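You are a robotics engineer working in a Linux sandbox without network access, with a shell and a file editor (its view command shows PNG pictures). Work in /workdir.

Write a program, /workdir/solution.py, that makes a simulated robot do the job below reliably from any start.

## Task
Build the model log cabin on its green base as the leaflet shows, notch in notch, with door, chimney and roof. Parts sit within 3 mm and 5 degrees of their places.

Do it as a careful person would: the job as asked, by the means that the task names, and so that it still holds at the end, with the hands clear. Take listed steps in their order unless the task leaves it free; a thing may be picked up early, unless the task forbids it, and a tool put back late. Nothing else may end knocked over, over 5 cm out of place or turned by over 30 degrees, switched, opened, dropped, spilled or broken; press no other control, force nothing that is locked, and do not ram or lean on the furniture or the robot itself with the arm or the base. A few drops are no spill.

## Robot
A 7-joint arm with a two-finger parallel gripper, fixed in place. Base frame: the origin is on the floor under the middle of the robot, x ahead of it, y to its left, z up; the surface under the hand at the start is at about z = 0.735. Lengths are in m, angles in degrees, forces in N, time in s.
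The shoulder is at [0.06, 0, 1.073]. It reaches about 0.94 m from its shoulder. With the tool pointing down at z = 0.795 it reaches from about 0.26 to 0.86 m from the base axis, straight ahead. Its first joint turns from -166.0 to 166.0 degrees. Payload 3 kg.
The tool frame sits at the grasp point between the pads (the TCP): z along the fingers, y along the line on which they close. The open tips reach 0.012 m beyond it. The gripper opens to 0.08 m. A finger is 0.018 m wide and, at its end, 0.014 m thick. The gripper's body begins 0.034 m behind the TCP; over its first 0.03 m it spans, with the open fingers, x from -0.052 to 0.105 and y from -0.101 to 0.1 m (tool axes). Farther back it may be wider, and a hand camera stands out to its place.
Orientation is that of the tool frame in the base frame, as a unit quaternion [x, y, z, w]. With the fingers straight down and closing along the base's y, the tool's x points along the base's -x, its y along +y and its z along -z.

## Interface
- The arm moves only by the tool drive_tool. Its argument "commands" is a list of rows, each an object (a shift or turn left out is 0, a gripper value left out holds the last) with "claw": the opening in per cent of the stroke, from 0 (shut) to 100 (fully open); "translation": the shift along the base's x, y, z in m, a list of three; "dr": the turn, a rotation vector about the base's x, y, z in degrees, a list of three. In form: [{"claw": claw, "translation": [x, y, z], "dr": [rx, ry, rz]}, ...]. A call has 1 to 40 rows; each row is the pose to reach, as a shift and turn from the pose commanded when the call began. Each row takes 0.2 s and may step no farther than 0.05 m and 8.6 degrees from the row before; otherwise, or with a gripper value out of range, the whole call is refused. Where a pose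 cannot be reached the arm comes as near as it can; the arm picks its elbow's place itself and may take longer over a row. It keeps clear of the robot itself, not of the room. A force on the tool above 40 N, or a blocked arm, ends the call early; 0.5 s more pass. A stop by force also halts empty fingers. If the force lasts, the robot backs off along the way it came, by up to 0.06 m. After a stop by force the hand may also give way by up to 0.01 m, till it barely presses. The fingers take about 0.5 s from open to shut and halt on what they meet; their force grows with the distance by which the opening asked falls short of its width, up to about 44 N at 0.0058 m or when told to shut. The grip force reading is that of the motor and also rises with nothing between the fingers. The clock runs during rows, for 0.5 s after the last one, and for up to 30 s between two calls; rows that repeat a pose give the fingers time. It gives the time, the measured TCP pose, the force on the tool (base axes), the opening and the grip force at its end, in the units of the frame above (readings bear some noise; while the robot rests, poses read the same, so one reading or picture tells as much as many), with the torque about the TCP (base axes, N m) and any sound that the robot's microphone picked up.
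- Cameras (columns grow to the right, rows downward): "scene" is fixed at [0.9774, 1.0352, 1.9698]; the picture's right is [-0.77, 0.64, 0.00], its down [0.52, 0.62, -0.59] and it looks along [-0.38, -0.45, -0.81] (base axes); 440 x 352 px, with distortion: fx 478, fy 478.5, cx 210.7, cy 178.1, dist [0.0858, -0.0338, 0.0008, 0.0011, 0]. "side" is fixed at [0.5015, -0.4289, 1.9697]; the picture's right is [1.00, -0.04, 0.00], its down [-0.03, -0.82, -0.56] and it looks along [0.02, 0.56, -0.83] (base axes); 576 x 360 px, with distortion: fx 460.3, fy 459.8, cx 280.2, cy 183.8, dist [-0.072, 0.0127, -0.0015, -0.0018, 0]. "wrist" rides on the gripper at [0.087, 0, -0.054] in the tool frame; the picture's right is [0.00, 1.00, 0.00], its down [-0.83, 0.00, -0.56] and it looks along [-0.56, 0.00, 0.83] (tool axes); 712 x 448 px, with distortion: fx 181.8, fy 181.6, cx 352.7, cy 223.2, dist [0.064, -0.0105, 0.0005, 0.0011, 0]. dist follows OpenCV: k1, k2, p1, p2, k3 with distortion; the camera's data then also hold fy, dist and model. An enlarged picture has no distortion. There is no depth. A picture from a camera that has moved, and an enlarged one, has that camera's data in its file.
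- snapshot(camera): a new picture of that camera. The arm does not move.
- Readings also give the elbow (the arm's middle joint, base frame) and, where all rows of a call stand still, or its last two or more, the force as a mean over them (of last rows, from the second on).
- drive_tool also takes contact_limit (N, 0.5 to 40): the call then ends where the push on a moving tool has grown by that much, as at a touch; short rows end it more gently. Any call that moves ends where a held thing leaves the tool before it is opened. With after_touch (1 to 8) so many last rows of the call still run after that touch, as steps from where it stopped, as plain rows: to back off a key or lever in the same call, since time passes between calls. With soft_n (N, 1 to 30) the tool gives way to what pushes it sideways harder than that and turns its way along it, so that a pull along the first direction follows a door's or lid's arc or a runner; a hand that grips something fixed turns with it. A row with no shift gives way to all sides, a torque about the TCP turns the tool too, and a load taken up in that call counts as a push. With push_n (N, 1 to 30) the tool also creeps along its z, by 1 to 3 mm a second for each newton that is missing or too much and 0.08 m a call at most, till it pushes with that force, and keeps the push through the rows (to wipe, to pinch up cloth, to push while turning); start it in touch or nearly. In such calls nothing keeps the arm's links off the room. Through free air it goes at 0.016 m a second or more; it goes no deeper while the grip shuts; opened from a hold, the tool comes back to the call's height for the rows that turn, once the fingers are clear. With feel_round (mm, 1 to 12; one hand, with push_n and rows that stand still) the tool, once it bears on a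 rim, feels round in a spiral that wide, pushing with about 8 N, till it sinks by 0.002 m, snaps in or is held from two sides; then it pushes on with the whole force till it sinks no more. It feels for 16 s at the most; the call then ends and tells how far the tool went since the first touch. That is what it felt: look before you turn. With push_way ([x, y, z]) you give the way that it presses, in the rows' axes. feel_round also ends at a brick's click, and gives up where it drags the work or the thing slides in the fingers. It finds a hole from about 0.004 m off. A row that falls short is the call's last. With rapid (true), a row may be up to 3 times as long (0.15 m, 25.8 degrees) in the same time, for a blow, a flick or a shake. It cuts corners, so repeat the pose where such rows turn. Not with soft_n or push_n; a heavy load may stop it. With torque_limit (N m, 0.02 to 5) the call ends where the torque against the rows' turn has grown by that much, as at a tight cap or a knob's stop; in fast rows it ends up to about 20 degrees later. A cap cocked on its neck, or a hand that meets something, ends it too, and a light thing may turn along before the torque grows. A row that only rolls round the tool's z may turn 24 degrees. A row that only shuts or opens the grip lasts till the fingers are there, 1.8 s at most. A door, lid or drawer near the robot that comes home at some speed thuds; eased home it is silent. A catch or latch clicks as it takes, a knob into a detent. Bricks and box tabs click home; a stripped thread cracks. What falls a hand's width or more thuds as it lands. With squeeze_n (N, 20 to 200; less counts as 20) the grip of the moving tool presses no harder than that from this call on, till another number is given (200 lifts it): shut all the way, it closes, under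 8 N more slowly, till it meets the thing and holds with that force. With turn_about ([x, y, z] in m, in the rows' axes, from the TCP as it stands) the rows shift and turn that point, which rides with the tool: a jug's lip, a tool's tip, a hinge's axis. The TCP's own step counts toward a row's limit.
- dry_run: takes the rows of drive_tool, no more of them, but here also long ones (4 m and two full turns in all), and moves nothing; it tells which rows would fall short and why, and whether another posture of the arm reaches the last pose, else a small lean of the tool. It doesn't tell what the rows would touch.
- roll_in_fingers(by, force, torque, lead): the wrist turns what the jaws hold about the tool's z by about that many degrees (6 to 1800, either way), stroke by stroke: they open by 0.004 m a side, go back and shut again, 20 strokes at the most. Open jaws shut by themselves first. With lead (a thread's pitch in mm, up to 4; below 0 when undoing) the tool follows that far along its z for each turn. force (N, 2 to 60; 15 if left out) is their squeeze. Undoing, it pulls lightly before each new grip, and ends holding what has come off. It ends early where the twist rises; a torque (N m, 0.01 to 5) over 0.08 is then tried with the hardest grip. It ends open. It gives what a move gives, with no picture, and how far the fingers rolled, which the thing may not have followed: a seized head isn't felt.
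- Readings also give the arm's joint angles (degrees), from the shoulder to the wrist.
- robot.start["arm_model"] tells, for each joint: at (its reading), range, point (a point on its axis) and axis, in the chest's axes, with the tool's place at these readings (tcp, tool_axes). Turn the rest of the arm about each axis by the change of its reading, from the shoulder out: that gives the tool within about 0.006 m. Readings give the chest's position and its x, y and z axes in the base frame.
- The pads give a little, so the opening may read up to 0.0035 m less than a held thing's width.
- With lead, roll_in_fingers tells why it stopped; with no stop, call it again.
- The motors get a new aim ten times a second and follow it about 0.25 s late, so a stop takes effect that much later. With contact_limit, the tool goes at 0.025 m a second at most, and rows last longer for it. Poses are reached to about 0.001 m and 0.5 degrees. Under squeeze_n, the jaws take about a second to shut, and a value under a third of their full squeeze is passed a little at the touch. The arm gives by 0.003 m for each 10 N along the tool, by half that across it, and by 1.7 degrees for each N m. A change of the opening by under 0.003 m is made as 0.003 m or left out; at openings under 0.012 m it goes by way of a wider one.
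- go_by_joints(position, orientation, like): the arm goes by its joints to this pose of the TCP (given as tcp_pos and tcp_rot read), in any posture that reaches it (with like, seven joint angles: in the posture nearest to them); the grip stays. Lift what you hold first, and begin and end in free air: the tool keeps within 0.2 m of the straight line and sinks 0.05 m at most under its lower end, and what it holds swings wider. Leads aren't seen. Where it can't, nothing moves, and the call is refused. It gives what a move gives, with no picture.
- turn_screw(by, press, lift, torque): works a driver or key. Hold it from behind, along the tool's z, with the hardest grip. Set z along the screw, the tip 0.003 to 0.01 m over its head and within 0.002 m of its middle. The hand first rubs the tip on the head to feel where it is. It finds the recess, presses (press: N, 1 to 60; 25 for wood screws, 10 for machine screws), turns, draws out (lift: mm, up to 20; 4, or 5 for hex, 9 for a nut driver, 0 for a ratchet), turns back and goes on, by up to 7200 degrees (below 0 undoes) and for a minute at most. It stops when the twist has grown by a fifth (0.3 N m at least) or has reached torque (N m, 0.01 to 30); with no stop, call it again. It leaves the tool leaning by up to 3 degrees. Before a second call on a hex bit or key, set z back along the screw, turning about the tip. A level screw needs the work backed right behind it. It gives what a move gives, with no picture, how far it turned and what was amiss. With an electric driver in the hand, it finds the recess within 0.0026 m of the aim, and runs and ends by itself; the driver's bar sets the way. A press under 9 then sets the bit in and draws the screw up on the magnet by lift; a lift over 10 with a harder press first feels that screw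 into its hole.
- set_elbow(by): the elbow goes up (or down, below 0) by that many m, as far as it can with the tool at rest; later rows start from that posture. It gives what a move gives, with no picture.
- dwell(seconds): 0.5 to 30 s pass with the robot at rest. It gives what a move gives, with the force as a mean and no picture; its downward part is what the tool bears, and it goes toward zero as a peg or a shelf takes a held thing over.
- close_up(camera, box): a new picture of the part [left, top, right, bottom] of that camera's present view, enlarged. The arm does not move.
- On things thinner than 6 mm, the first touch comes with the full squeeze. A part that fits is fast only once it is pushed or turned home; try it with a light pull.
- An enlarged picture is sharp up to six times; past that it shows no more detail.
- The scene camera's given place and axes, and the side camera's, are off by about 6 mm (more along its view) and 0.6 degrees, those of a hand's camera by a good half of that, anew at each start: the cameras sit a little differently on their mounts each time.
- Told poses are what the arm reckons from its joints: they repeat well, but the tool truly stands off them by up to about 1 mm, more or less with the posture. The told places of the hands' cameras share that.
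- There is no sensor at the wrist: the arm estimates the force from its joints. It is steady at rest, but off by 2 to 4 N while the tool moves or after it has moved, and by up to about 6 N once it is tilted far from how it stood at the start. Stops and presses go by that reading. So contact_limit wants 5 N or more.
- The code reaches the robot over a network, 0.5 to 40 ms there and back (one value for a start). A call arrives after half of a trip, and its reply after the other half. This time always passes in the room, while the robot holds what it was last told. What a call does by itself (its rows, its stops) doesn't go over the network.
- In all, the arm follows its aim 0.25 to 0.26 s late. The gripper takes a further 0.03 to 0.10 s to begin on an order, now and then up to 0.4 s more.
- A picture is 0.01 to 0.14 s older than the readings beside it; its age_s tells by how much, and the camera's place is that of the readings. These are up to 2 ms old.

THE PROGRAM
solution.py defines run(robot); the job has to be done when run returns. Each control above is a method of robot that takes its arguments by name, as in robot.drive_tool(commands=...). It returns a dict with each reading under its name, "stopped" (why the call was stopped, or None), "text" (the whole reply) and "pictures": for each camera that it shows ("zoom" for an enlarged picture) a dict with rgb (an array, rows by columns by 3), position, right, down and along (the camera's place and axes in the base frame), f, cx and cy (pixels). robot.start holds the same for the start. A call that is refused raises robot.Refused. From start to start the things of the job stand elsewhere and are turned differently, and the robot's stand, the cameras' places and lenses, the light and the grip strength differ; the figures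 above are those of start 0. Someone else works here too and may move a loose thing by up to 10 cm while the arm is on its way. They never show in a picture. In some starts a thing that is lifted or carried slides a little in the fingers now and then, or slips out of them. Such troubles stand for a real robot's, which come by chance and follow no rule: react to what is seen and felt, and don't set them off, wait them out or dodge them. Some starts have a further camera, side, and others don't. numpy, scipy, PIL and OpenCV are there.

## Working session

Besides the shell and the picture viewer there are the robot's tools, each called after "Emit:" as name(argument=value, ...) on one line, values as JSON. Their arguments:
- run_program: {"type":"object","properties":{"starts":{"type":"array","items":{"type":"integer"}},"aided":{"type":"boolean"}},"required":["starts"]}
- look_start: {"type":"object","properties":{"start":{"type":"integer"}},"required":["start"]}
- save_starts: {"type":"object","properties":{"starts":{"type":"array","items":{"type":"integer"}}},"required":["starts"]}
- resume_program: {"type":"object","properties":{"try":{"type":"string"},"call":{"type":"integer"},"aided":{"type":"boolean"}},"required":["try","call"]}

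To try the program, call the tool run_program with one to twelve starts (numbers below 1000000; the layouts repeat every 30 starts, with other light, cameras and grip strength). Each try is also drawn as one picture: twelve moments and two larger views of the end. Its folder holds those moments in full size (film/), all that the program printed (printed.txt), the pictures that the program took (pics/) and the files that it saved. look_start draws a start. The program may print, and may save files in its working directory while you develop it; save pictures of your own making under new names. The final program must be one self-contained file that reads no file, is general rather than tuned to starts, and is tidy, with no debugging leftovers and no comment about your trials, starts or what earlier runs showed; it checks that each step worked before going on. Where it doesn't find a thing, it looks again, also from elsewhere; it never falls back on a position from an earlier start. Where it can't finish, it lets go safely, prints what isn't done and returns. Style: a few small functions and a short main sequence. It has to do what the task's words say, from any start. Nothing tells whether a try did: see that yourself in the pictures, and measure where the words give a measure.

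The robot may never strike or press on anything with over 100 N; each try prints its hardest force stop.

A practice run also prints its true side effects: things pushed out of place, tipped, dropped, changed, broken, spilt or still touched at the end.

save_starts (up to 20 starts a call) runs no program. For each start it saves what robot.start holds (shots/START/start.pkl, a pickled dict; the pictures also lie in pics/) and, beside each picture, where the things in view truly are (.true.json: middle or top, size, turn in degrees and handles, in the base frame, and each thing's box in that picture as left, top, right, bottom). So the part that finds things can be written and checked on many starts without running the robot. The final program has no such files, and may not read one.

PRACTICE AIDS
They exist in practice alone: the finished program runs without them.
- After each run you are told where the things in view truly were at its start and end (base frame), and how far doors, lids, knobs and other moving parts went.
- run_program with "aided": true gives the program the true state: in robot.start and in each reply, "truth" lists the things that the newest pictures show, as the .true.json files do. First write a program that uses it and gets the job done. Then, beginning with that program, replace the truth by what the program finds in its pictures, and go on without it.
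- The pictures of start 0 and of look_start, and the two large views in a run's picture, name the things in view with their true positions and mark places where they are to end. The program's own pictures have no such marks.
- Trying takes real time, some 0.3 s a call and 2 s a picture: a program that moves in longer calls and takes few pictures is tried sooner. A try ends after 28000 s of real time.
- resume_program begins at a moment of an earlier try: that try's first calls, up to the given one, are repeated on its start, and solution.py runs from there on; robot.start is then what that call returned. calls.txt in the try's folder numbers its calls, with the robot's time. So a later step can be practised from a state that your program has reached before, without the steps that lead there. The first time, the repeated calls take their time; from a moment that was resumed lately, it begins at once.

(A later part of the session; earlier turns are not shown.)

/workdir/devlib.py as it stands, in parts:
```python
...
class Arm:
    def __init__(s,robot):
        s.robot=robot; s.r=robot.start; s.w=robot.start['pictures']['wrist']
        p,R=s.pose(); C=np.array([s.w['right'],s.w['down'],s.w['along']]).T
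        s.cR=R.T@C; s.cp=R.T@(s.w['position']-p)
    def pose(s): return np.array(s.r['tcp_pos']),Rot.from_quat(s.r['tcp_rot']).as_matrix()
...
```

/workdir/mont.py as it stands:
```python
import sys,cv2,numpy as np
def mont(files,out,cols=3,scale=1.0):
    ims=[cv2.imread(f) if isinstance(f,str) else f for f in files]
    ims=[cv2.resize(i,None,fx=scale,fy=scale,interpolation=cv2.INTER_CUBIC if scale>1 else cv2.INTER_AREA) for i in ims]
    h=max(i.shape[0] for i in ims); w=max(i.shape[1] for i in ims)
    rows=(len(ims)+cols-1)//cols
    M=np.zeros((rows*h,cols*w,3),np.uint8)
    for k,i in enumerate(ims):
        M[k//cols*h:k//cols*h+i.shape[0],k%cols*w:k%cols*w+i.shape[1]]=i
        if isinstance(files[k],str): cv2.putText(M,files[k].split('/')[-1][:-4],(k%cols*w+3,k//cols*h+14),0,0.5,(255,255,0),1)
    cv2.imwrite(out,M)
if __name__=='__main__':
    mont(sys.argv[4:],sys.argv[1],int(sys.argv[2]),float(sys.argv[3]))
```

Emit:
run_program(starts=[3], aided=true)

```text
start 3: the program ran to its end; ended at 71 s after 58 calls; force stops 0; side effects: none; picture: runs/007_start3/film.png
truly, at the start (base frame, m): model cabin base middle [0.528, 0.063, 0.759], turned -90.0 degrees; long toy log middle [0.358, 0.305, 0.756], turned -90.0 degrees; long toy log middle [0.408, 0.305, 0.756], turned -90.0 degrees; short toy log middle [0.358, -0.175, 0.756], turned -90.0 degrees; short toy log middle [0.408, -0.175, 0.756], turned -90.0 degrees; long toy log middle [0.458, 0.305, 0.756], turned -90.0 degrees; long toy log middle [0.508, 0.305, 0.756], turned -90.0 degrees; short toy log middle [0.458, -0.175, 0.756], turned -90.0 degrees; short toy log middle [0.508, -0.175, 0.756], turned -90.0 degrees; long toy log middle [0.558, 0.305, 0.756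], turned -90.0 degrees; long toy log middle [0.608, 0.305, 0.756], turned -90.0 degrees; toy gable middle [0.558, -0.175, 0.775], turned -90.0 degrees; toy roof panel middle [0.374, 0.511, 0.752], turned 83.0 degrees; toy gable middle [0.608, -0.175, 0.775], turned -90.0 degrees; toy roof panel middle [0.426, -0.379, 0.753], turned 25.0 degrees; toy ridge pole middle [0.345, 0.097, 0.752], turned -139.0 degrees
truly, at the end (base frame, m): model cabin base middle [0.528, 0.063, 0.759], turned -90.0 degrees; long toy log middle [0.358, 0.305, 0.756], turned -90.0 degrees; long toy log middle [0.408, 0.305, 0.756], turned -90.0 degrees; short toy log middle [0.358, -0.175, 0.756], turned -90.0 degrees; short toy log middle [0.408, -0.175, 0.756], turned -90.0 degrees; long toy log middle [0.458, 0.305, 0.756], turned -90.0 degrees; long toy log middle [0.508, 0.305, 0.756], turned -90.0 degrees; short toy log middle [0.458, -0.175, 0.756], turned -90.0 degrees; short toy log middle [0.508, -0.175, 0.756], turned -90.0 degrees; long toy log middle [0.558, 0.305, 0.756], turned -90.0 degrees; long toy log middle [0.608, 0.305, 0.756], turned -90.0 degrees; toy gable middle [0.558, -0.175, 0.775], turned -90.0 degrees; toy roof panel middle [0.374, 0.511, 0.752], turned 83.0 degrees; toy gable middle [0.608, -0.175, 0.775], turned -90.0 degrees; toy roof panel middle [0.426, -0.379, 0.753], turned 25.0 degrees; toy ridge pole middle [0.345, 0.097, 0.752], turned -139.0 degrees
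mm [ 0.2 -0.3 -0.3] deg [-0.23  0.23 -0.11] None [69.6, 47.6, -85.8, 151.7, 69.5, 51.6, -73.1] [-2.1, 1.6, 1.0] 0.0801
go [ 0.5   -0.175  0.86 ] err mm [0.2 0.5 0.1] deg [ 0.11 -0.11  0.  ] None [59.5, 50.4, -78.1, 137.0, 67.3, 55.1, -66.0] [-1.3, 0.7, 1.2] 0.0801
go [ 0.56  -0.175  0.9  ] err mm [-0.4  0.2  0.2] deg [ 0.23 -0.11  0.  ] None [56.3, 51.3, -79.7, 126.6, 61.6, 61.1, -59.2] [-1.7, 0.3, 0.8] 0.0801
go [ 0.558 -0.175  0.9  ] err mm [ 0.  -0.7  0. ] deg [-0.08 -0.08  0.32] None [51.6, 36.9, -72.1, 128.4, 48.2, 50.1, -142.3] [0.0, 0.4, 2.2] 0.0801
go [ 0.558 -0.175  0.92 ] err mm [ 0.   0.6 -0.7] deg [-0.1   0.06 -0.41] None [59.1, 59.7, -86.0, 125.9, 66.5, 69.7, -1.1] [-0.7, 1.6, 1.6] 0.0801
go [ 0.5  -0.35  0.96] err mm [ 0.3 -0.6  0.4] deg [0.   0.   0.34] None [34.8, 47.7, -82.8, 118.8, 53.4, 66.0, -73.6] [-1.3, 1.8, 1.3] 0.0801
go [ 0.6  -0.27  0.96] err mm [-0.8  1.1  0.4] deg [ 0.    0.   -0.16] None [40.8, 62.3, -85.8, 108.9, 64.6, 77.8, 26.0] [-0.7, -0.6, 0.9] 0.0801
go [ 0.66 -0.35  0.96] err mm [ 0.9 -0.4 -0.3] deg [-0.34 -0.23  0.34] None [18.4, 58.4, -70.9, 86.4, 56.1, 75.5, -58.4] [-1.0, 1.4, 1.9] 0.0801
go [ 0.6  -0.42  0.96] err mm [ 0.3 -0.3  0.2] deg [-0.24  0.08 -0.32] None [8.1, 48.3, -60.9, 90.5, 44.3, 68.2, -151.6] [-0.9, 0.5, 2.7] 0.0801
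go [ 0.44  -0.379  0.96 ] err mm [-0.8  0.4 -0.3] deg [ 0.27 -0.17  0.18] None [33.3, 44.2, -85.3, 124.5, 51.4, 63.4, -104.8] [-1.0, 1.0, 1.2] 0.0801
go [ 0.44  -0.379  0.86 ] err mm [ 0.  -0.2  0.2] deg [-0.07  0.34 -0.18] None [24.6, 49.9, -71.0, 125.1, 61.7, 54.9, -109.1] [-0.9, 0.0, 1.6] 0.0801
go [ 0.42  -0.379  0.86 ] err mm [ 0.2  0.1 -0.2] deg [-0.23  0.28 -0.19] None [28.7, 59.7, -77.5, 127.1, 70.9, 62.8, -25.1] [-1.3, -0.1, 1.4] 0.0801
go [ 0.42  -0.379  0.86 ] err mm [-2.6 -1.   0. ] deg [ 0.12  0.2  32.01] None [31.8, 98.8, -92.3, 126.4, 95.6, 97.1, 118.9] [-1.3, 0.3, 1.0] 0.0801
go [ 0.45 -0.1   0.95] err mm [ -31.6 -278.5  -89.4] deg [  0.31  -0.15 147.01] None [32.0, 86.6, -88.1, 126.3, 88.2, 86.6, 118.8] [-0.8, 0.7, 1.4] 0.0801
go [ 0.45 -0.1   0.95] err mm [ -31.7 -278.4  -89.4] deg [ 0.17  0.17 57.01] None [32.0, 86.6, -88.1, 126.3, 88.2, 86.6, 118.8] [-0.8, 0.7, 1.6] 0.0801
go [0.52 0.   0.93] err mm [-101.7 -378.4  -69.4] deg [  0.31   0.   147.01] None [32.0, 86.6, -88.1, 126.3, 88.2, 86.6, 118.8] [-0.8, 0.7, 1.4] 0.0801
go [0.52 0.   0.93] err mm [-101.7 -378.4  -69.4] deg [ 38.53 -11.32 142.62] None [32.0, 86.6, -88.1, 126.3, 88.2, 86.6, 118.8] [-0.8, 0.7, 1.5] 0.0801
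```

```bash
cd /workdir && ls runs/007_start3/pics/*zoom*.png | wc -l; python3 mont.py tmp/m.png 3 0.9 $(ls runs/007_start3/pics/*zoom*.png | head -12);  python3 mont.py tmp/m2.png 3 0.9 $(ls runs/007_start3/pics/*zoom*.png | sed -n 13,24p) 
```

```text
29
```

View /workdir/tmp/m.png

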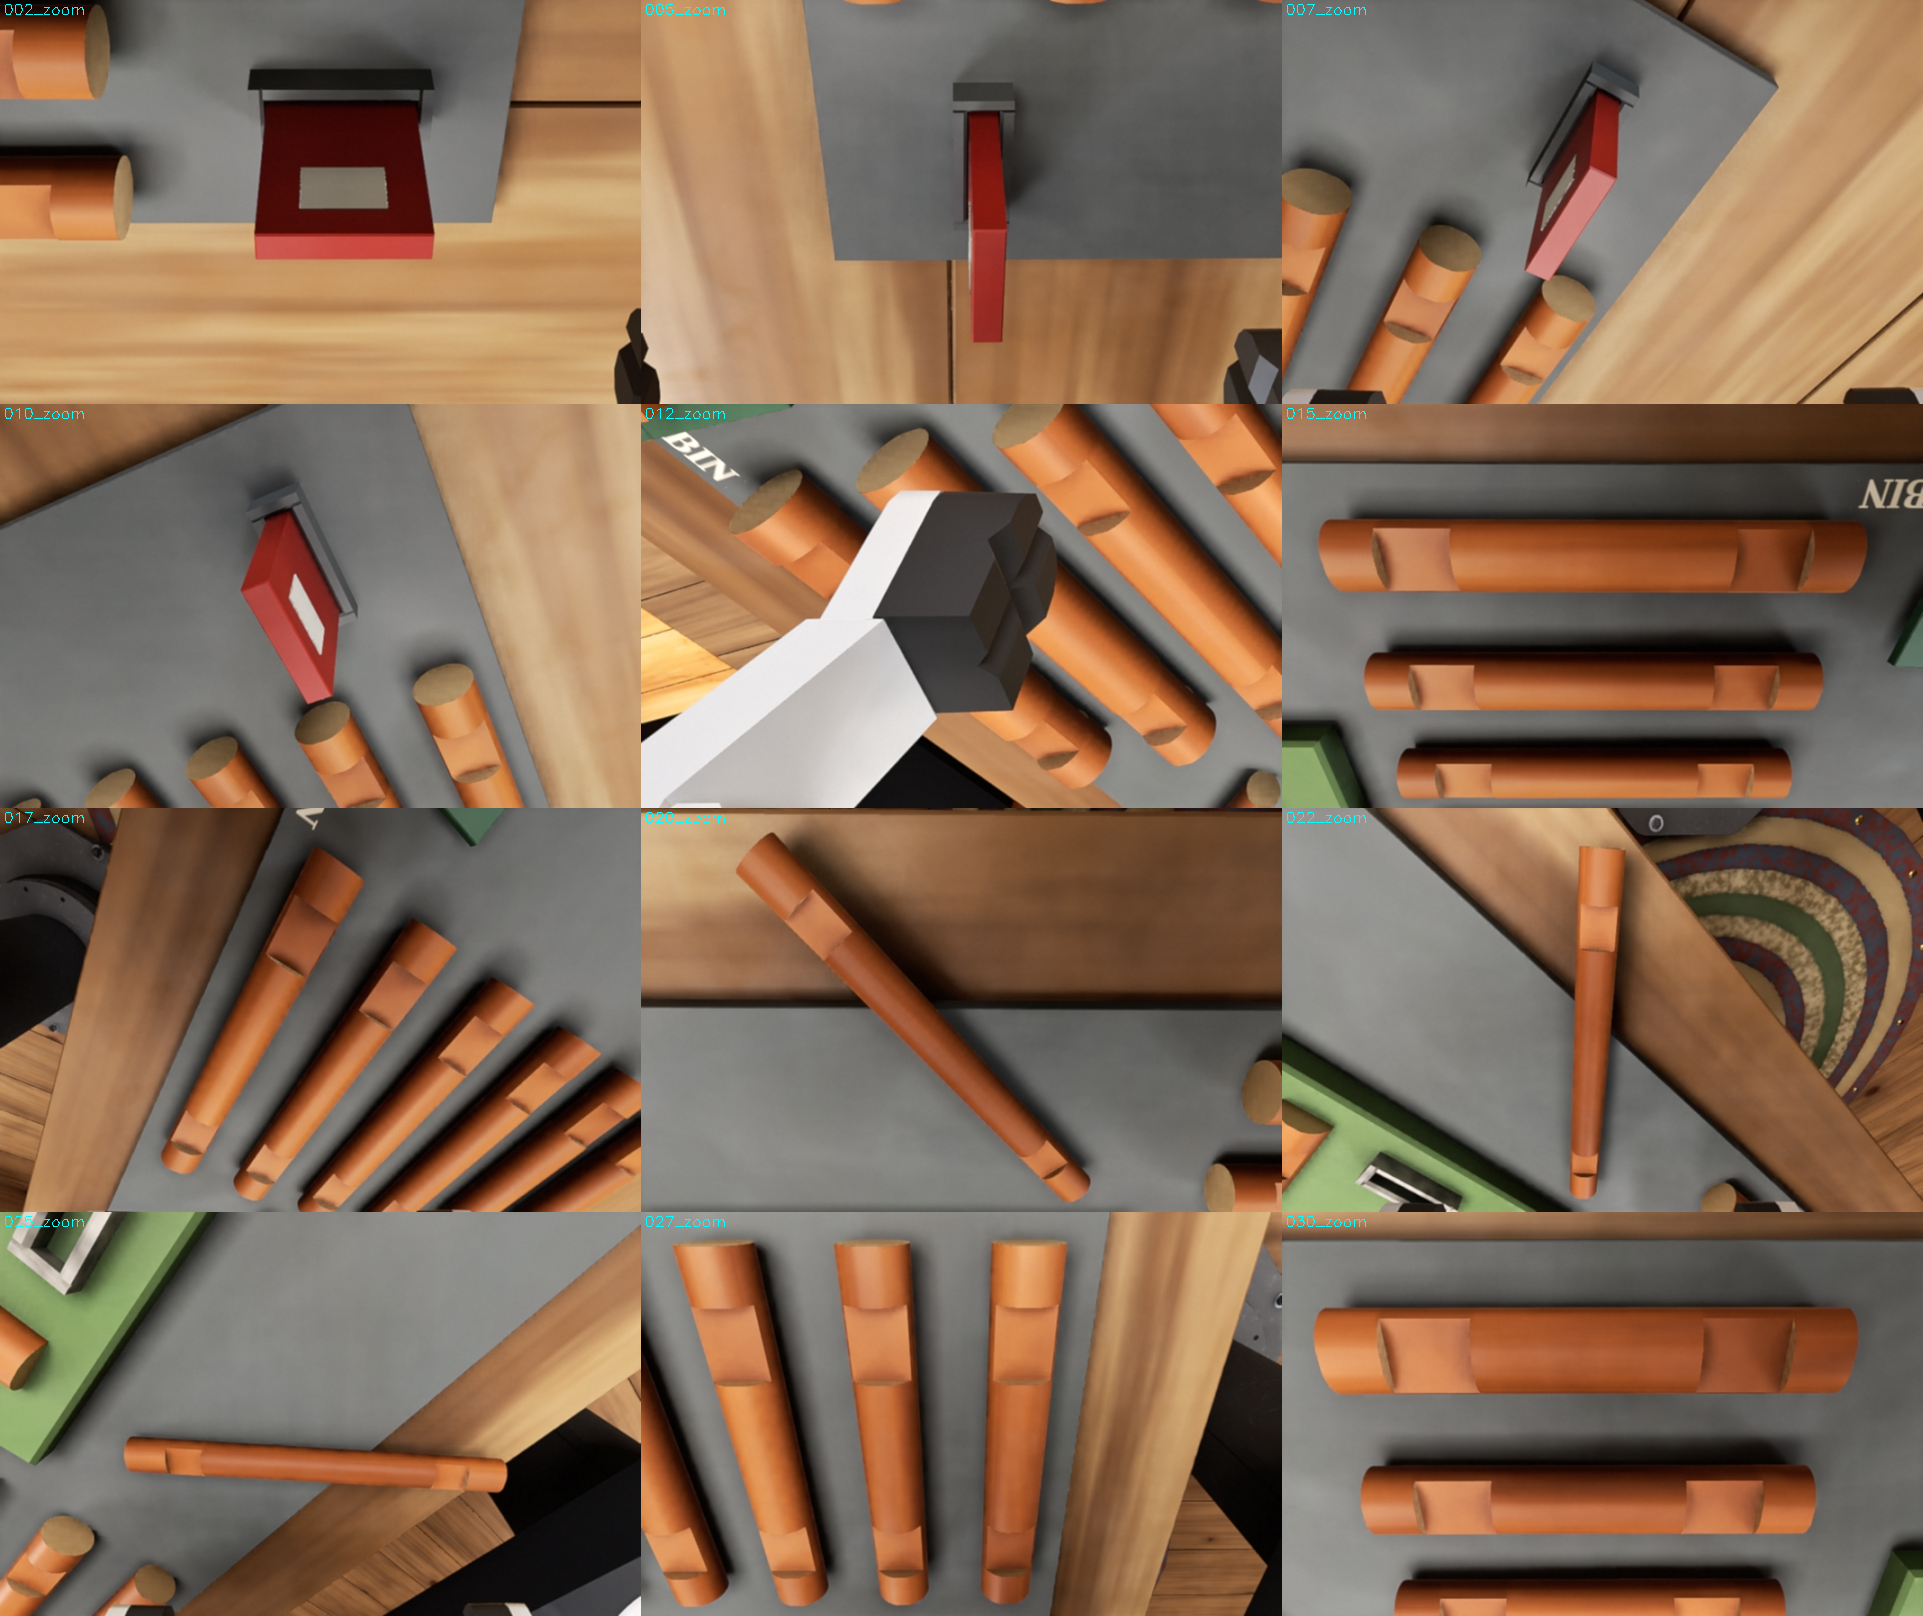

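View /workdir/tmp/m2.png

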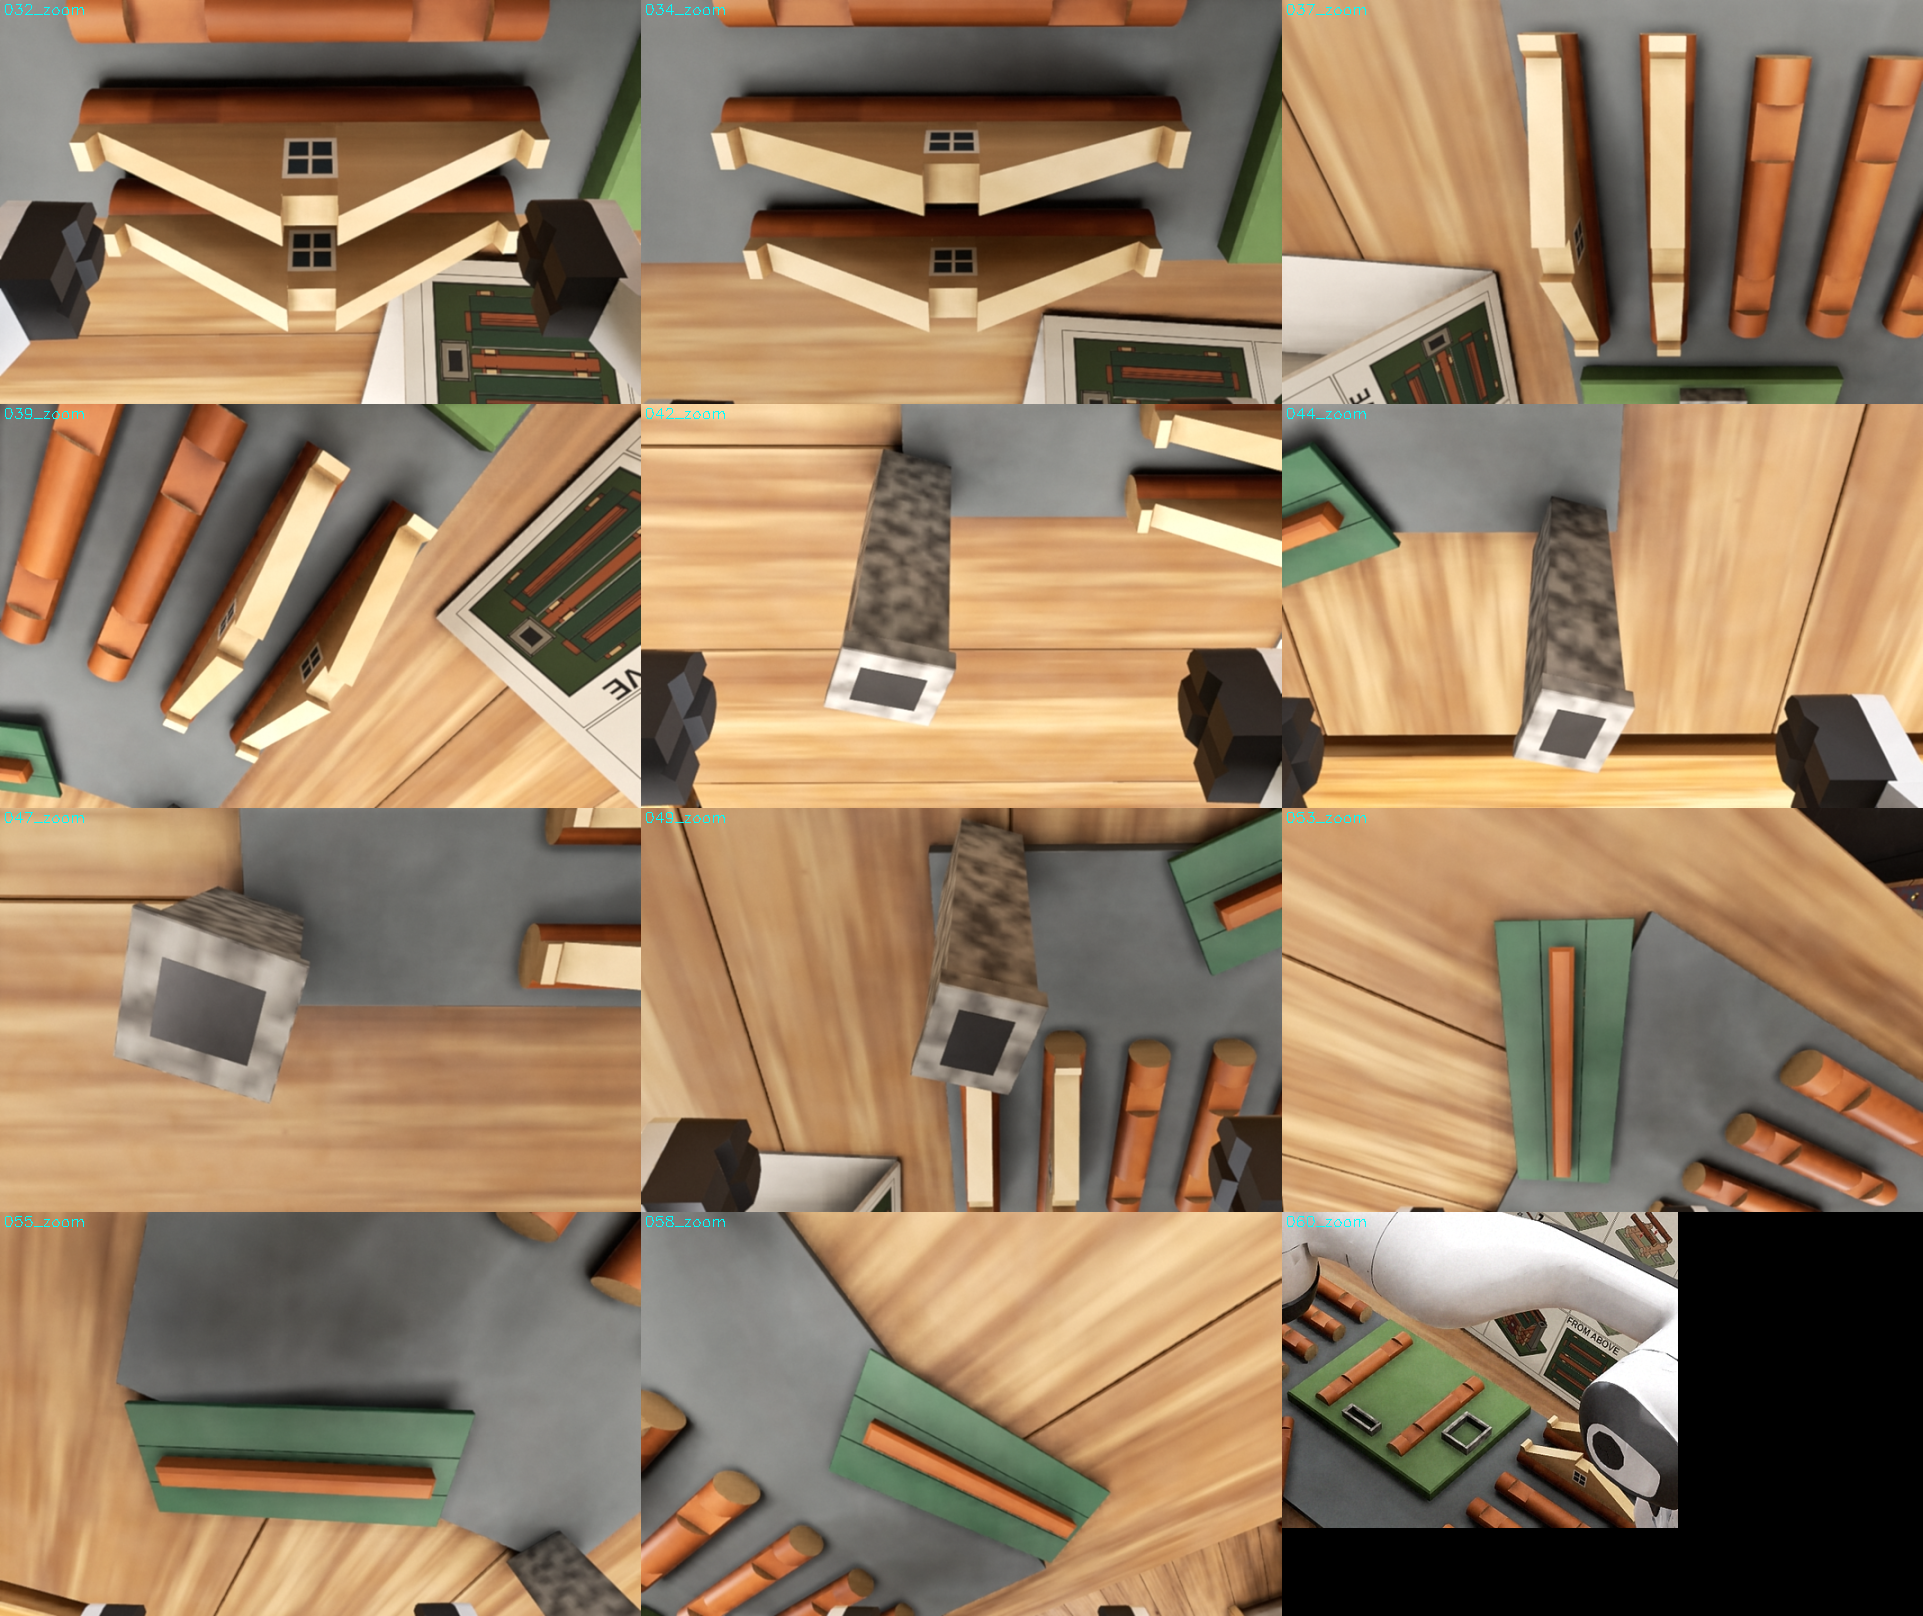

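```bash
cd /workdir && cat > dv.py <<'E'
import json,glob,cv2,numpy as np
def load(f):
    d=json.load(open(f[:-4]+'.json'))
    d={k:(np.array(v,float) if isinstance(v,list) else v) for k,v in d.items()}
    d['rgb']=cv2.imread(f)[:,:,::-1].copy(); d['file']=f
    return d
def pics(run,kind='zoom'): return [load(f) for f in sorted(glob.glob(f'runs/{run}*/pics/*{kind}.png'))]
def proj(p,X):
    q=(X-p['position'])@np.array([p['right'],p['down'],p['along']]).T
    xy=q[...,:2]/q[...,2:]
    if 'dist' in p:
        k1,k2,p1,p2,_=p['dist']; x,y=xy[...,0],xy[...,1]; r=x*x+y*y; k=1+k1*r+k2*r*r
        xy=np.stack([x*k+2*p1*x*y+p2*(r+2*x*x),y*k+p1*(r+2*y*y)+2*p2*x*y],-1)
    return xy*[p['f'],p.get('fy',p['f'])]+[p['cx'],p['cy']]
def ortho(p,o,u,v,su,sv,res=.00025,grid=.01):
    a=np.arange(-su,su,res); b=np.arange(sv,-sv,-res)
    X=np.array(o)+a[None,:,None]*np.array(u)+b[:,None,None]*np.array(v)
    uv=proj(p,X).astype(np.float32)
    im=cv2.remap(p['rgb'][:,:,::-1],uv[...,0],uv[...,1],cv2.INTER_CUBIC)
    if grid:
        o=im.copy()
        for k in range(-int(su/grid),int(su/grid)+1):
            x=int(round((k*grid+su)/res)); cv2.line(o,(x,0),(x,im.shape[0]),(255,255,0),1); cv2.putText(im,str(round(k*grid*1e3)),(x+1,10),0,.3,(255,255,255))
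        for k in range(-int(sv/grid),int(sv/grid)+1):
            y=int(round((sv-k*grid)/res)); cv2.line(o,(0,y),(im.shape[1],y),(255,255,0),1); cv2.putText(im,str(round(k*grid*1e3)),(0,y-1),0,.3,(255,255,255))
        im=cv2.addWeighted(im,.75,o,.25,0)
    return im
E
python3 -c "
from dv import *; from mont import mont
P=pics('006'); Q=pics('007')
ims=[ortho(P[7],(.528,.063,.770),(0,-1,0),(1,0,0),.125,.1,.0003),
 ortho(Q[12],(.551,-.175,.784),(0,-1,0),(0,0,1),.09,.04,.0002),
 ortho(Q[5],(.358,.305,.760),(0,-1,0),(1,0,0),.1,.03,.00025),
 ortho(Q[11],(.358,-.175,.760),(0,-1,0),(1,0,0),.1,.03,.00025),
 ortho(Q[7],(.345,.097,.755),(np.cos(.7156),np.sin(.7156),0),(-np.sin(.7156),np.cos(.7156),0),.1,.03,.00025),
 ortho(Q[20],(.426,-.379,.750),(np.cos(.436),np.sin(.436),0),(-np.sin(.436),np.cos(.436),0),.1,.05,.00025),
]
cv2.imwrite('tmp/m.png',np.hstack([np.vstack([cv2.copyMakeBorder(i,0,0,0,900-i.shape[1],0) for i in ims[:2]]+[np.zeros((1120-ims[0].shape[0]-ims[1].shape[0],900,3),np.uint8)]),np.vstack([i for i in ims[2:]])[:1120]]))
"
```

```text
(no output)
```

View /workdir/tmp/m.png

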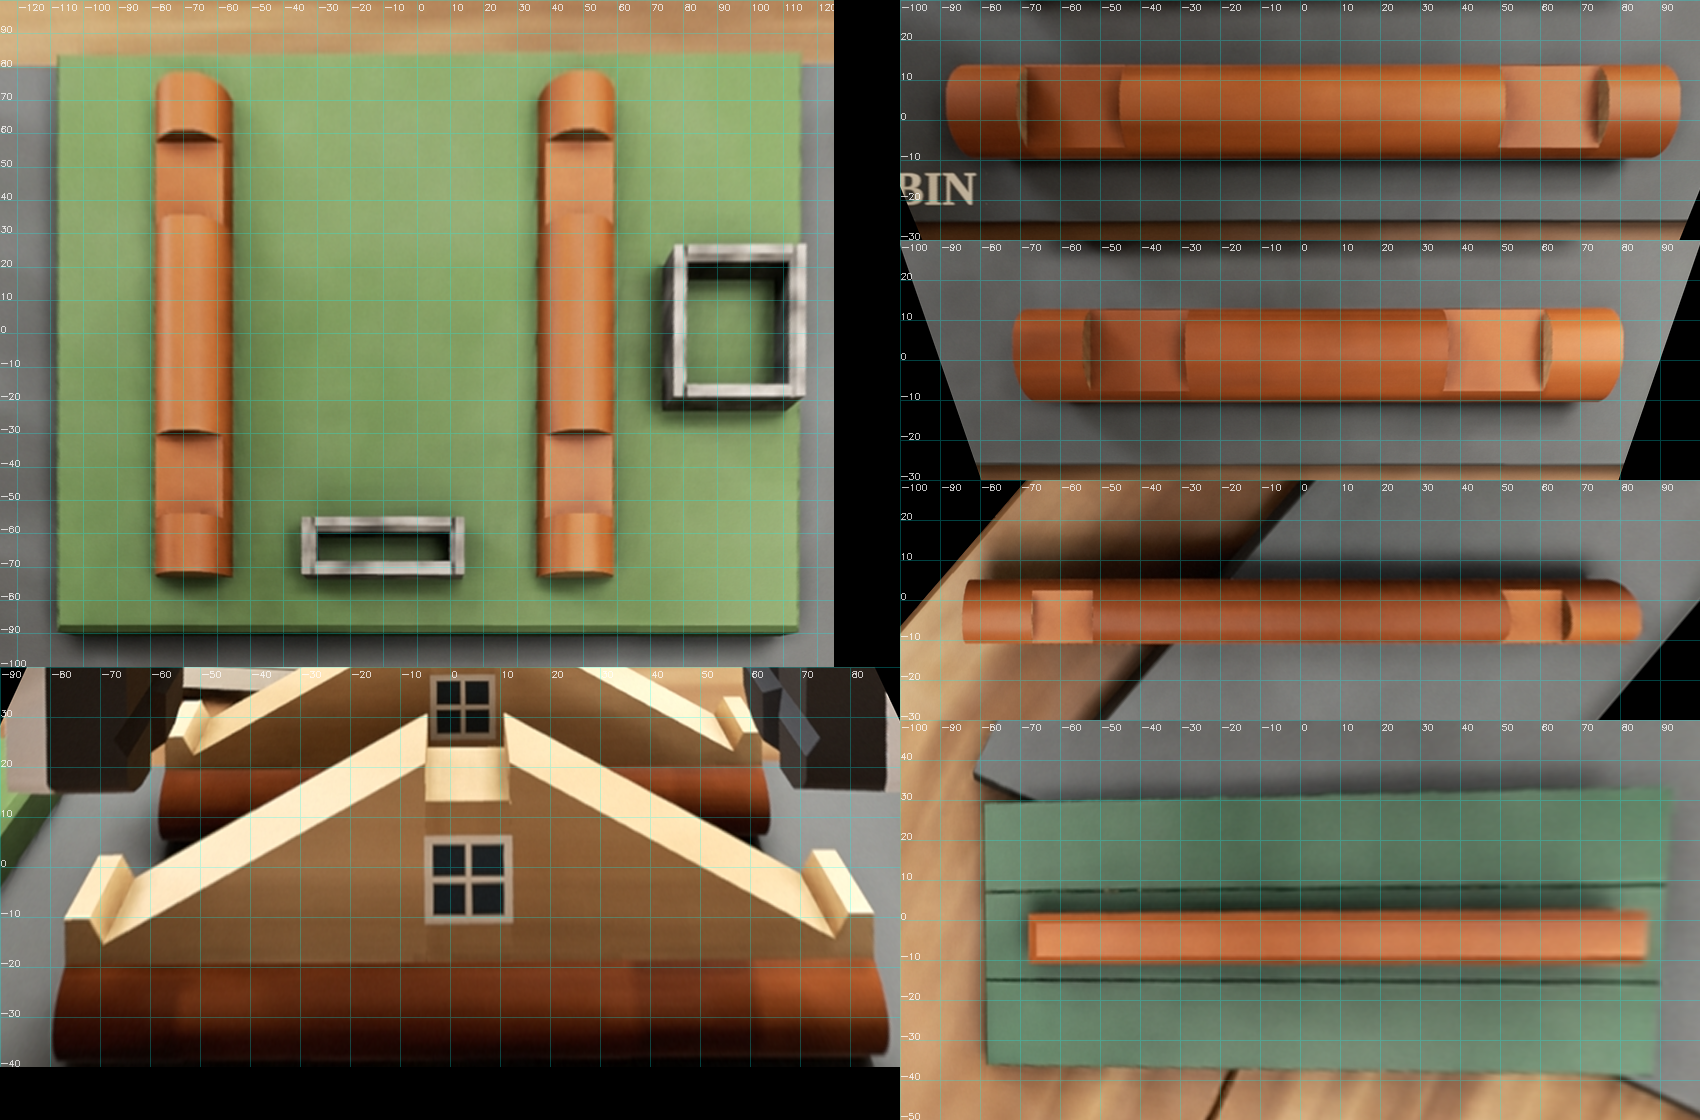

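```bash
mkdir -p /workdir/src && cd /workdir && cat > src/a_geom.py <<'E'
import itertools

import cv2
import numpy as np
from scipy.optimize import least_squares
from scipy.spatial import ConvexHull, cKDTree
from scipy.spatial.transform import Rotation

MM = 0.001
inv = np.linalg.inv
norm = np.linalg.norm


def pose(at=(0, 0, 0), x=0.0, y=0.0, z=0.0):
    """A 4x4 pose: turned about x, then y, then z (degrees), and put at a point."""
    T = np.eye(4)
    T[:3, :3] = Rotation.from_euler("xyz", [x, y, z], degrees=True).as_matrix()
    T[:3, 3] = at
    return T


def nudge(step):
    """The pose of a small step: a shift and a rotation vector (radians)."""
    T = np.eye(4)
    T[:3, :3] = cv2.Rodrigues(np.asarray(step[3:6], float))[0]
    T[:3, 3] = step[:3]
    return T


def apply(T, points):
    return points @ T[:3, :3].T + T[:3, 3]


def unit(v):
    return v / np.maximum(norm(v, axis=-1, keepdims=True), 1e-12)


def block(x, y, z):
    """The corners of a box given by its spans in mm."""
    return np.array(list(itertools.product(x, y, z))) * MM


def slab(outline, thickness):
    """An outline of (x, z) in mm, drawn out along y."""
    return np.array([(x, y, z) for x, z in outline for y in (-thickness / 2, thickness / 2)]) * MM


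def rod(x, radius, z=(-99, 99)):
    """A round piece along x, cut flat to the span z."""
    lo, hi = np.arcsin(np.clip(np.array(z) / radius, -1, 1))
    angles = np.linspace(lo, hi, 1 + round((hi - lo) / np.pi * 14))
    return np.array([(end, side * radius * np.cos(a), radius * np.sin(a))
                     for end in x for side in (-1, 1) for a in angles]) * MM


class Shape:
    """A union of convex solids, given as lists of corner points for each of its colours."""

    def __init__(self, *paints):
        self.planes, samples = [], []
        for solids in paints:
            hulls = [ConvexHull(corners) for corners in solids]
            planes = [np.unique(h.equations.round(7), axis=0) for h in hulls]
            edges = np.vstack([self.edge_samples(h) for h in hulls])
            point, n1, n2 = edges[:, 0], edges[:, 2], edges[:, 3]
            out, across = unit(n1 + n2), unit(n1 - n2)
            probes = [point + 0.2 * MM * (out * 0.35 + side * across) for side in (-1, 1)]
            samples.append(edges[np.all([self.distance(p, planes) > 0 for p in probes], axis=0)])
            self.planes += planes
        self.point, self.tangent, self.n1, self.n2 = np.vstack(samples).transpose(1, 0, 2)
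        self.sharp = np.sum(self.n1 * self.n2, axis=1) < 0.9
        self.corners = np.vstack([corners for solids in paints for corners in solids])
        self.low, self.high = self.corners.min(0), self.corners.max(0)

    @staticmethod
    def edge_samples(hull):
        """Rows of (point, tangent, the two faces' normals) along the edges of a hull."""
        rows = []
        for i, (triangle, neighbours) in enumerate(zip(hull.simplices, hull.neighbors)):
            for k, j in enumerate(neighbours):
                n1, n2 = hull.equations[[i, j], :3]
                a, b = hull.points[np.delete(triangle, k)]
                if i < j and n1 @ n2 < 0.9999:
                    count = int(norm(b - a) / (2 * MM)) + 1
                    rows += [(a + (b - a) * (s + 0.5) / count, unit(b - a), n1, n2) for s in range(count)]
        return np.array(rows)

    def distance(self, points, planes=None):
        """About how far points (in the shape's frame) lie outside it; below 0 inside."""
        return np.min([(points @ p[:, :3].T + p[:, 3]).max(-1) for p in planes or self.planes], axis=0)

    def hides(self, points, eye):
        """Which points (in the shape's frame) it hides from the eye."""
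        hidden = np.zeros(len(points), bool)
        for p in self.planes:
            outside = points @ p[:, :3].T + p[:, 3] + 0.15 * MM
            slope = (eye - points) @ p[:, :3].T + 1e-12
            cut = -outside / slope
            hidden |= np.where(slope < 0, cut, 0).max(1).clip(0) < np.where(slope > 0, cut, 1).min(1).clip(None, 1)
        return hidden
E
cat > src/c_view.py <<'E'
class View:
    """An enlarged (so undistorted) picture, with its camera's pose and the things that hide others in it."""

    def __init__(self, picture, mount=np.eye(4), screens=()):
        self.rgb, self.f = picture["rgb"], picture["f"]
        self.centre = np.array([picture["cx"], picture["cy"]])
        self.told = np.eye(4)
        self.told[:3] = np.column_stack([picture[k] for k in ("right", "down", "along", "position")])
        self.T, self.screens = self.told @ mount, list(screens)
        lab = cv2.cvtColor(cv2.GaussianBlur(self.rgb.astype(np.float32) / 255, (0, 0), 0.9), cv2.COLOR_RGB2Lab)
        gx, gy = (cv2.Scharr(lab, cv2.CV_32F, dx, 1 - dx) / 32 for dx in (1, 0))
        self.tensor = np.dstack([(gx * gx - gy * gy).sum(2), 2 * (gx * gy).sum(2)])

    def project(self, points):
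        """Pixels and depths of points."""
        local = (points - self.T[:3, 3]) @ self.T[:3, :3]
        depth = np.maximum(local[..., 2:], 1e-3)
        return self.centre + self.f * local[..., :2] / depth, depth[..., 0]

    def holds(self, pixels, margin=3):
        return np.all((pixels > margin) & (pixels < np.array(self.rgb.shape[1::-1]) - 1 - margin), axis=-1)

    def visible_edges(self, shape, T, others=()):
        """Indices of the shape's edge samples that this view would show if it stood at T."""
        eye = apply(inv(T), self.T[:3, 3])
        facing1, facing2 = (np.sum(n * (eye - shape.point), axis=1) > 0 for n in (shape.n1, shape.n2))
        index = np.flatnonzero((facing1 ^ facing2) | (facing1 & shape.sharp))
        index = index[self.holds(self.project(apply(T, shape.point[index]))[0])]
        for screen, at in [(shape, T), *self.screens, *others]:
            back = inv(at)
            index = index[~screen.hides(apply(back @ T, shape.point[index]), apply(back, self.T[:3, 3]))]
        return index

    def edges_near(self, points, tangents, reach):
        """Searches across model edges. Gives each one's direction of search in space, and the
        offsets (m) and strengths (0 to 1) of the picture's edges that run alike."""
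        pixels, depth = self.project(points)
        along = unit(self.project(points + MM * tangents)[0] - pixels)
        normal = np.column_stack([-along[:, 1], along[:, 0]])
        steps = np.arange(-1 - (n := int(min(reach * self.f / np.median(depth), 60)) + 2), n + 2)
        at = (pixels[:, None] + steps[:, None] * normal[:, None]).astype(np.float32)
        found = cv2.remap(self.tensor, at[..., 0], at[..., 1], cv2.INTER_CUBIC)
        nx, ny = normal.T[..., None]
        energy = found[..., 0] * (nx * nx - ny * ny) + found[..., 1] * 2 * nx * ny
        profile = np.sqrt(np.maximum(3 * energy - 2 * norm(found, axis=2), 0))
        before, peak, after = profile[:, :-2], profile[:, 1:-1], profile[:, 2:]
        strength = np.where((peak > before) & (peak >= after), peak ** 2 / (peak ** 2 + EDGE ** 2), 0)
        offset = steps[1:-1] + np.clip((after - before) / np.maximum(2 * (2 * peak - before - after), 1e-6), -1, 1)
        best = np.argsort(-strength, axis=1)[:, :6]
        slant = -np.sum(normal * (pixels - self.centre), axis=1) / self.f
        across = np.column_stack([normal, slant]) @ self.T[:3, :3].T
        size = norm(across, axis=1, keepdims=True)
        offset = np.take_along_axis(offset, best, 1) * depth[:, None] / self.f / size
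        return across / size, offset, np.take_along_axis(strength, best, 1)


EDGE = 1.5


def match(shape, T, views, reach, others=()):
    """For all edge samples seen in the views: points, search directions, offsets and strengths."""
    rows = []
    for view in views:
        index = view.visible_edges(shape, T, others)
        if len(index):
            points = apply(T, shape.point[index])
            rows.append((points, *view.edges_near(points, shape.tangent[index] @ T[:3, :3].T, reach)))
    return [np.vstack(column) for column in zip(*rows)]


def assign(offset, strength, moved, blur):
    """Each sample's miss against the picture's edges nearest to it, and how far to trust that."""
    miss = offset - moved[:, None]
    weight = strength * np.exp(-0.5 * (miss / blur) ** 2)
    total = weight.sum(1)
    return (weight * miss).sum(1) / (total + 1e-9), total / (total + 0.15), weight.max(1)


def fit(shape, T, views, doubt=4 * MM, others=(), slack=(0.02, 0.02, 0.02, 0.5, 0.5, 0.5)):
    """Moves a shape from about T till its edges lie on those of the pictures. slack: how freely it may
    shift and turn along its own axes. Gives the pose and each visible sample's support (0 to 1)."""
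    stiff, total = np.diag((0.5 * MM / np.array(slack)) ** 2), np.zeros(6)
    support = np.zeros(0)
    for blur in np.geomspace(doubt, 0.25 * MM, 2 + int(np.log2(doubt / (0.25 * MM)))):
        found = match(shape, T, views, 2.5 * blur, others)
        if not found:
            break
        points, across, offset, strength = found
        across = across @ T[:3, :3]
        jacobian = np.hstack([across, np.cross(apply(inv(T), points), across)])
        step = np.zeros(6)
        for _ in range(8):
            miss, trust, support = assign(offset, strength, jacobian @ step, blur)
            weighted = jacobian.T * trust
            hold = stiff * (blur / (0.25 * MM)) ** 2
            step += np.linalg.solve(weighted @ jacobian + hold, weighted @ miss - hold @ (total + step))
        T, total = T @ nudge(step), total + step
    return T, support
E
cat > dims.py <<'E'
exec(open('src/a_geom.py').read()); exec(open('src/c_view.py').read())
from dv import *; from mont import mont
def notched(half,r,at,w,z):
    cuts=[-half,-at-w/2,-at+w/2,at-w/2,at+w/2,half]
    return [rod(cuts[i:i+2],r,z if i%2 else (-99,99)) for i in range(5)]
def frame(cx,cy,ix,iy,w,h):
    return [block((cx+s*ix,cx+s*(ix+w)),(cy-iy-w,cy+iy+w),(0,h)) for s in(-1,1)]+[block((cx-ix-w,cx+ix+w),(cy+s*iy,cy+s*(iy+w)),(0,h)) for s in(-1,1)]
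def base(d):
    c=d['ch']; x0,x1,y=d['x0'],d['x1'],d['y']
    plate=np.vstack([block((x0,x1),(-y,y),(-18,-c)),block((x0+c,x1-c),(c-y,y-c),(0,))])
    cuts=[-d['half'],-d['at']-d['w']/2,-d['at']+d['w']/2,d['at']-d['w']/2,d['at']+d['w']/2,d['half']]
    sills=[apply(pose((s*d['sx']*MM,0,0),z=90),rod(cuts[i:i+2],d['r'],(0,d['fl'] if i%2 else 99))) for s in(-1,1) for i in range(5)]
    return Shape([plate],sills,frame(0,d['dy'],d['dix'],d['diy'],d['dw'],d['dh'])+frame(d['cx'],0,d['cix'],d['ciy'],d['cw'],d['chh']))
BASE=dict(ch=2,x0=-105,x1=132,y=92,half=75,at=45,w=24.5,sx=60,r=11.5,fl=5.75,dy=-66,dix=21,diy=5,dw=4,dh=10,cx=104,cix=16,ciy=19,cw=4,chh=10)
def draw(v,shape,T,others=(),s=1):
    im=cv2.resize(v.rgb[:,:,::-1],None,fx=s,fy=s,interpolation=cv2.INTER_CUBIC)
    i=v.visible_edges(shape,T,others)
    for p in v.project(apply(T,shape.point[i]))[0]: cv2.circle(im,tuple(np.round(((p+.5)*s-.5)*8).astype(int)),6,(255,255,0),-1,cv2.LINE_AA,3)
    return im
def refine(make,d,groups,free,mount=None,blurs=(1.5,1,.6,.4,.3,.25)):
    """groups: list of [T,views,others]; mount: 6-vector or None (fixed)"""
    for blur in blurs:
        blur*=MM
        sh=make(d); alt=[]
        for k in free: alt.append(make({**d,k:d[k]+.1}))
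        J=[];O=[];S=[]
        for g,(T,views,oth) in enumerate(groups):
            for v in views:
                i=v.visible_edges(sh,T,oth)
                if not len(i): continue
                P=apply(T,sh.point[i]); ac,off,st=v.edges_near(P,sh.tangent[i]@T[:3,:3].T,2.5*blur)
                al=ac@T[:3,:3]; j=np.zeros((len(i),6*len(groups)+len(free)+6))
                j[:,6*g:6*g+6]=np.hstack([al,np.cross(sh.point[i],al)])
                for m,a in enumerate(alt):
                    key=lambda s,i:np.hstack([s.point[i],np.abs(s.tangent[i])*.004,(s.n1[i]+s.n2[i])*.004])
                    _,n=cKDTree(key(a,slice(None))).query(key(sh,i))
                    dd=a.point[n]-sh.point[i]; dd-=a.tangent[n]*np.sum(dd*a.tangent[n],1,keepdims=True)
                    dd[norm(dd,axis=1)>.3*MM]=0
                    j[:,6*len(groups)+m]=np.sum(dd*al,1)/(.1*MM)
                if mount is not None:
                    acam=ac@v.T[:3,:3]; j[:,-6:]=-np.hstack([acam,np.cross(apply(inv(v.T),P),acam)])
                J.append(j);O.append(off);S.append(st)
        J=np.vstack(J);O=np.vstack(O);S=np.vstack(S); x=np.zeros(J.shape[1])
        reg=np.r_[np.tile([1e-3]*3+[1e-7]*3,len(groups)),[.3]*len(free),[1e-3]*3+[1e-7]*3]
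        for _ in range(12):
            m,t,sup=assign(O,S,J@x,blur); W=J.T*t
            x+=np.linalg.solve(W@J+np.diag(reg),W@m-reg*x)
        for g in range(len(groups)): groups[g][0]=groups[g][0]@nudge(x[6*g:6*g+6])
        for m,k in enumerate(free): d[k]=round(d[k]+x[6*len(groups)+m]/MM,3)
        if mount is not None:
            mount[:]=mount@nudge(x[-6:])
            for _,views,_ in groups:
                for v in views: v.T=v.told@mount
    print('support',sup.mean().round(3),{k:round(float(d[k]),2) for k in free})
    return make(d)
def show(T): return np.r_[T[:3,3]*1e3,Rotation.from_matrix(T[:3,:3]).as_euler('xyz',degrees=True)].round(2)
np.set_printoptions(suppress=True,linewidth=200)
E
cat > t1.py <<'E'
exec(open('dims.py').read())
import time
V=[View(p) for p in pics('006')][:11]
t=time.time(); sh=base(BASE); print(time.time()-t,len(sh.point))
T0=pose((.528,.063+.0135,.762),z=-90)
for v in V:
    t=time.time(); T,s=fit(sh,T0,[v],4*MM); print(show(T),s.mean().round(2),len(s),round(time.time()-t,2))
mount=np.eye(4); G=[[T0,V,()]]
refine(base,BASE,G,[],mount,blurs=(4,3,2,1,.6))
sh=refine(base,BASE,G,list(BASE),mount)
sh=refine(base,BASE,G,list(BASE),mount)
print(show(mount),show(G[0][0])); np.save('tmp/mount3.npy',mount)
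for v in V:
    T,s=fit(sh,G[0][0],[v],2*MM); print(show(T),s.mean().round(2),len(s))
mont([draw(V[i],sh,G[0][0],s=1.4) for i in (0,2,3,5)],'tmp/m.png',2)
E
python3 t1.py
```

```text
0.06325626373291016 4202
[532.19  73.95 758.48   0.13  -0.31 -90.06] 0.47 2206 0.08
[531.88  73.57 757.87   0.37  -0.25 -90.08] 0.41 2006 0.07
[533.34  76.6  758.12   0.4   -0.17 -90.02] 0.44 1983 0.07
[532.51  80.13 758.64   0.66  -0.09 -90.08] 0.4 1882 0.06
[529.42  81.89 758.48   0.45   0.32 -90.17] 0.39 1994 0.06
[526.17  81.14 758.7    0.54   0.31 -90.05] 0.37 2037 0.07
[532.47  80.13 758.21   0.35  -0.11 -89.99] 0.39 2008 0.07
[531.98  73.54 758.39  -0.1   -0.33 -90.03] 0.44 2208 0.07
[528.62  72.46 757.88  -0.03  -0.34 -90.14] 0.42 1954 0.07
[525.66  73.68 758.53  -0.16   0.11 -90.14] 0.36 1883 0.06
[532.22  73.73 758.68  -0.14  -0.36 -90.04] 0.45 2208 0.08
support 0.653 {}Traceback (most recent call last):
  File "/workdir/t1.py", line 10, in <module>
    sh=refine(base,BASE,G,list(BASE),mount)
  File "<string>", line 43, in refine
    return _nx.concatenate(arrs, 0, dtype=dtype, casting=casting)
           ~~~~~~~~~~~~~~~^^^^^^^^^^^^^^^^^^^^^^^^^^^^^^^^^^^^^^^
ValueError: all the input array dimensions except for the concatenation axis must match exactly, but along dimension 1, the array at index 0 has size 6 and the array at index 2 has size 5
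```

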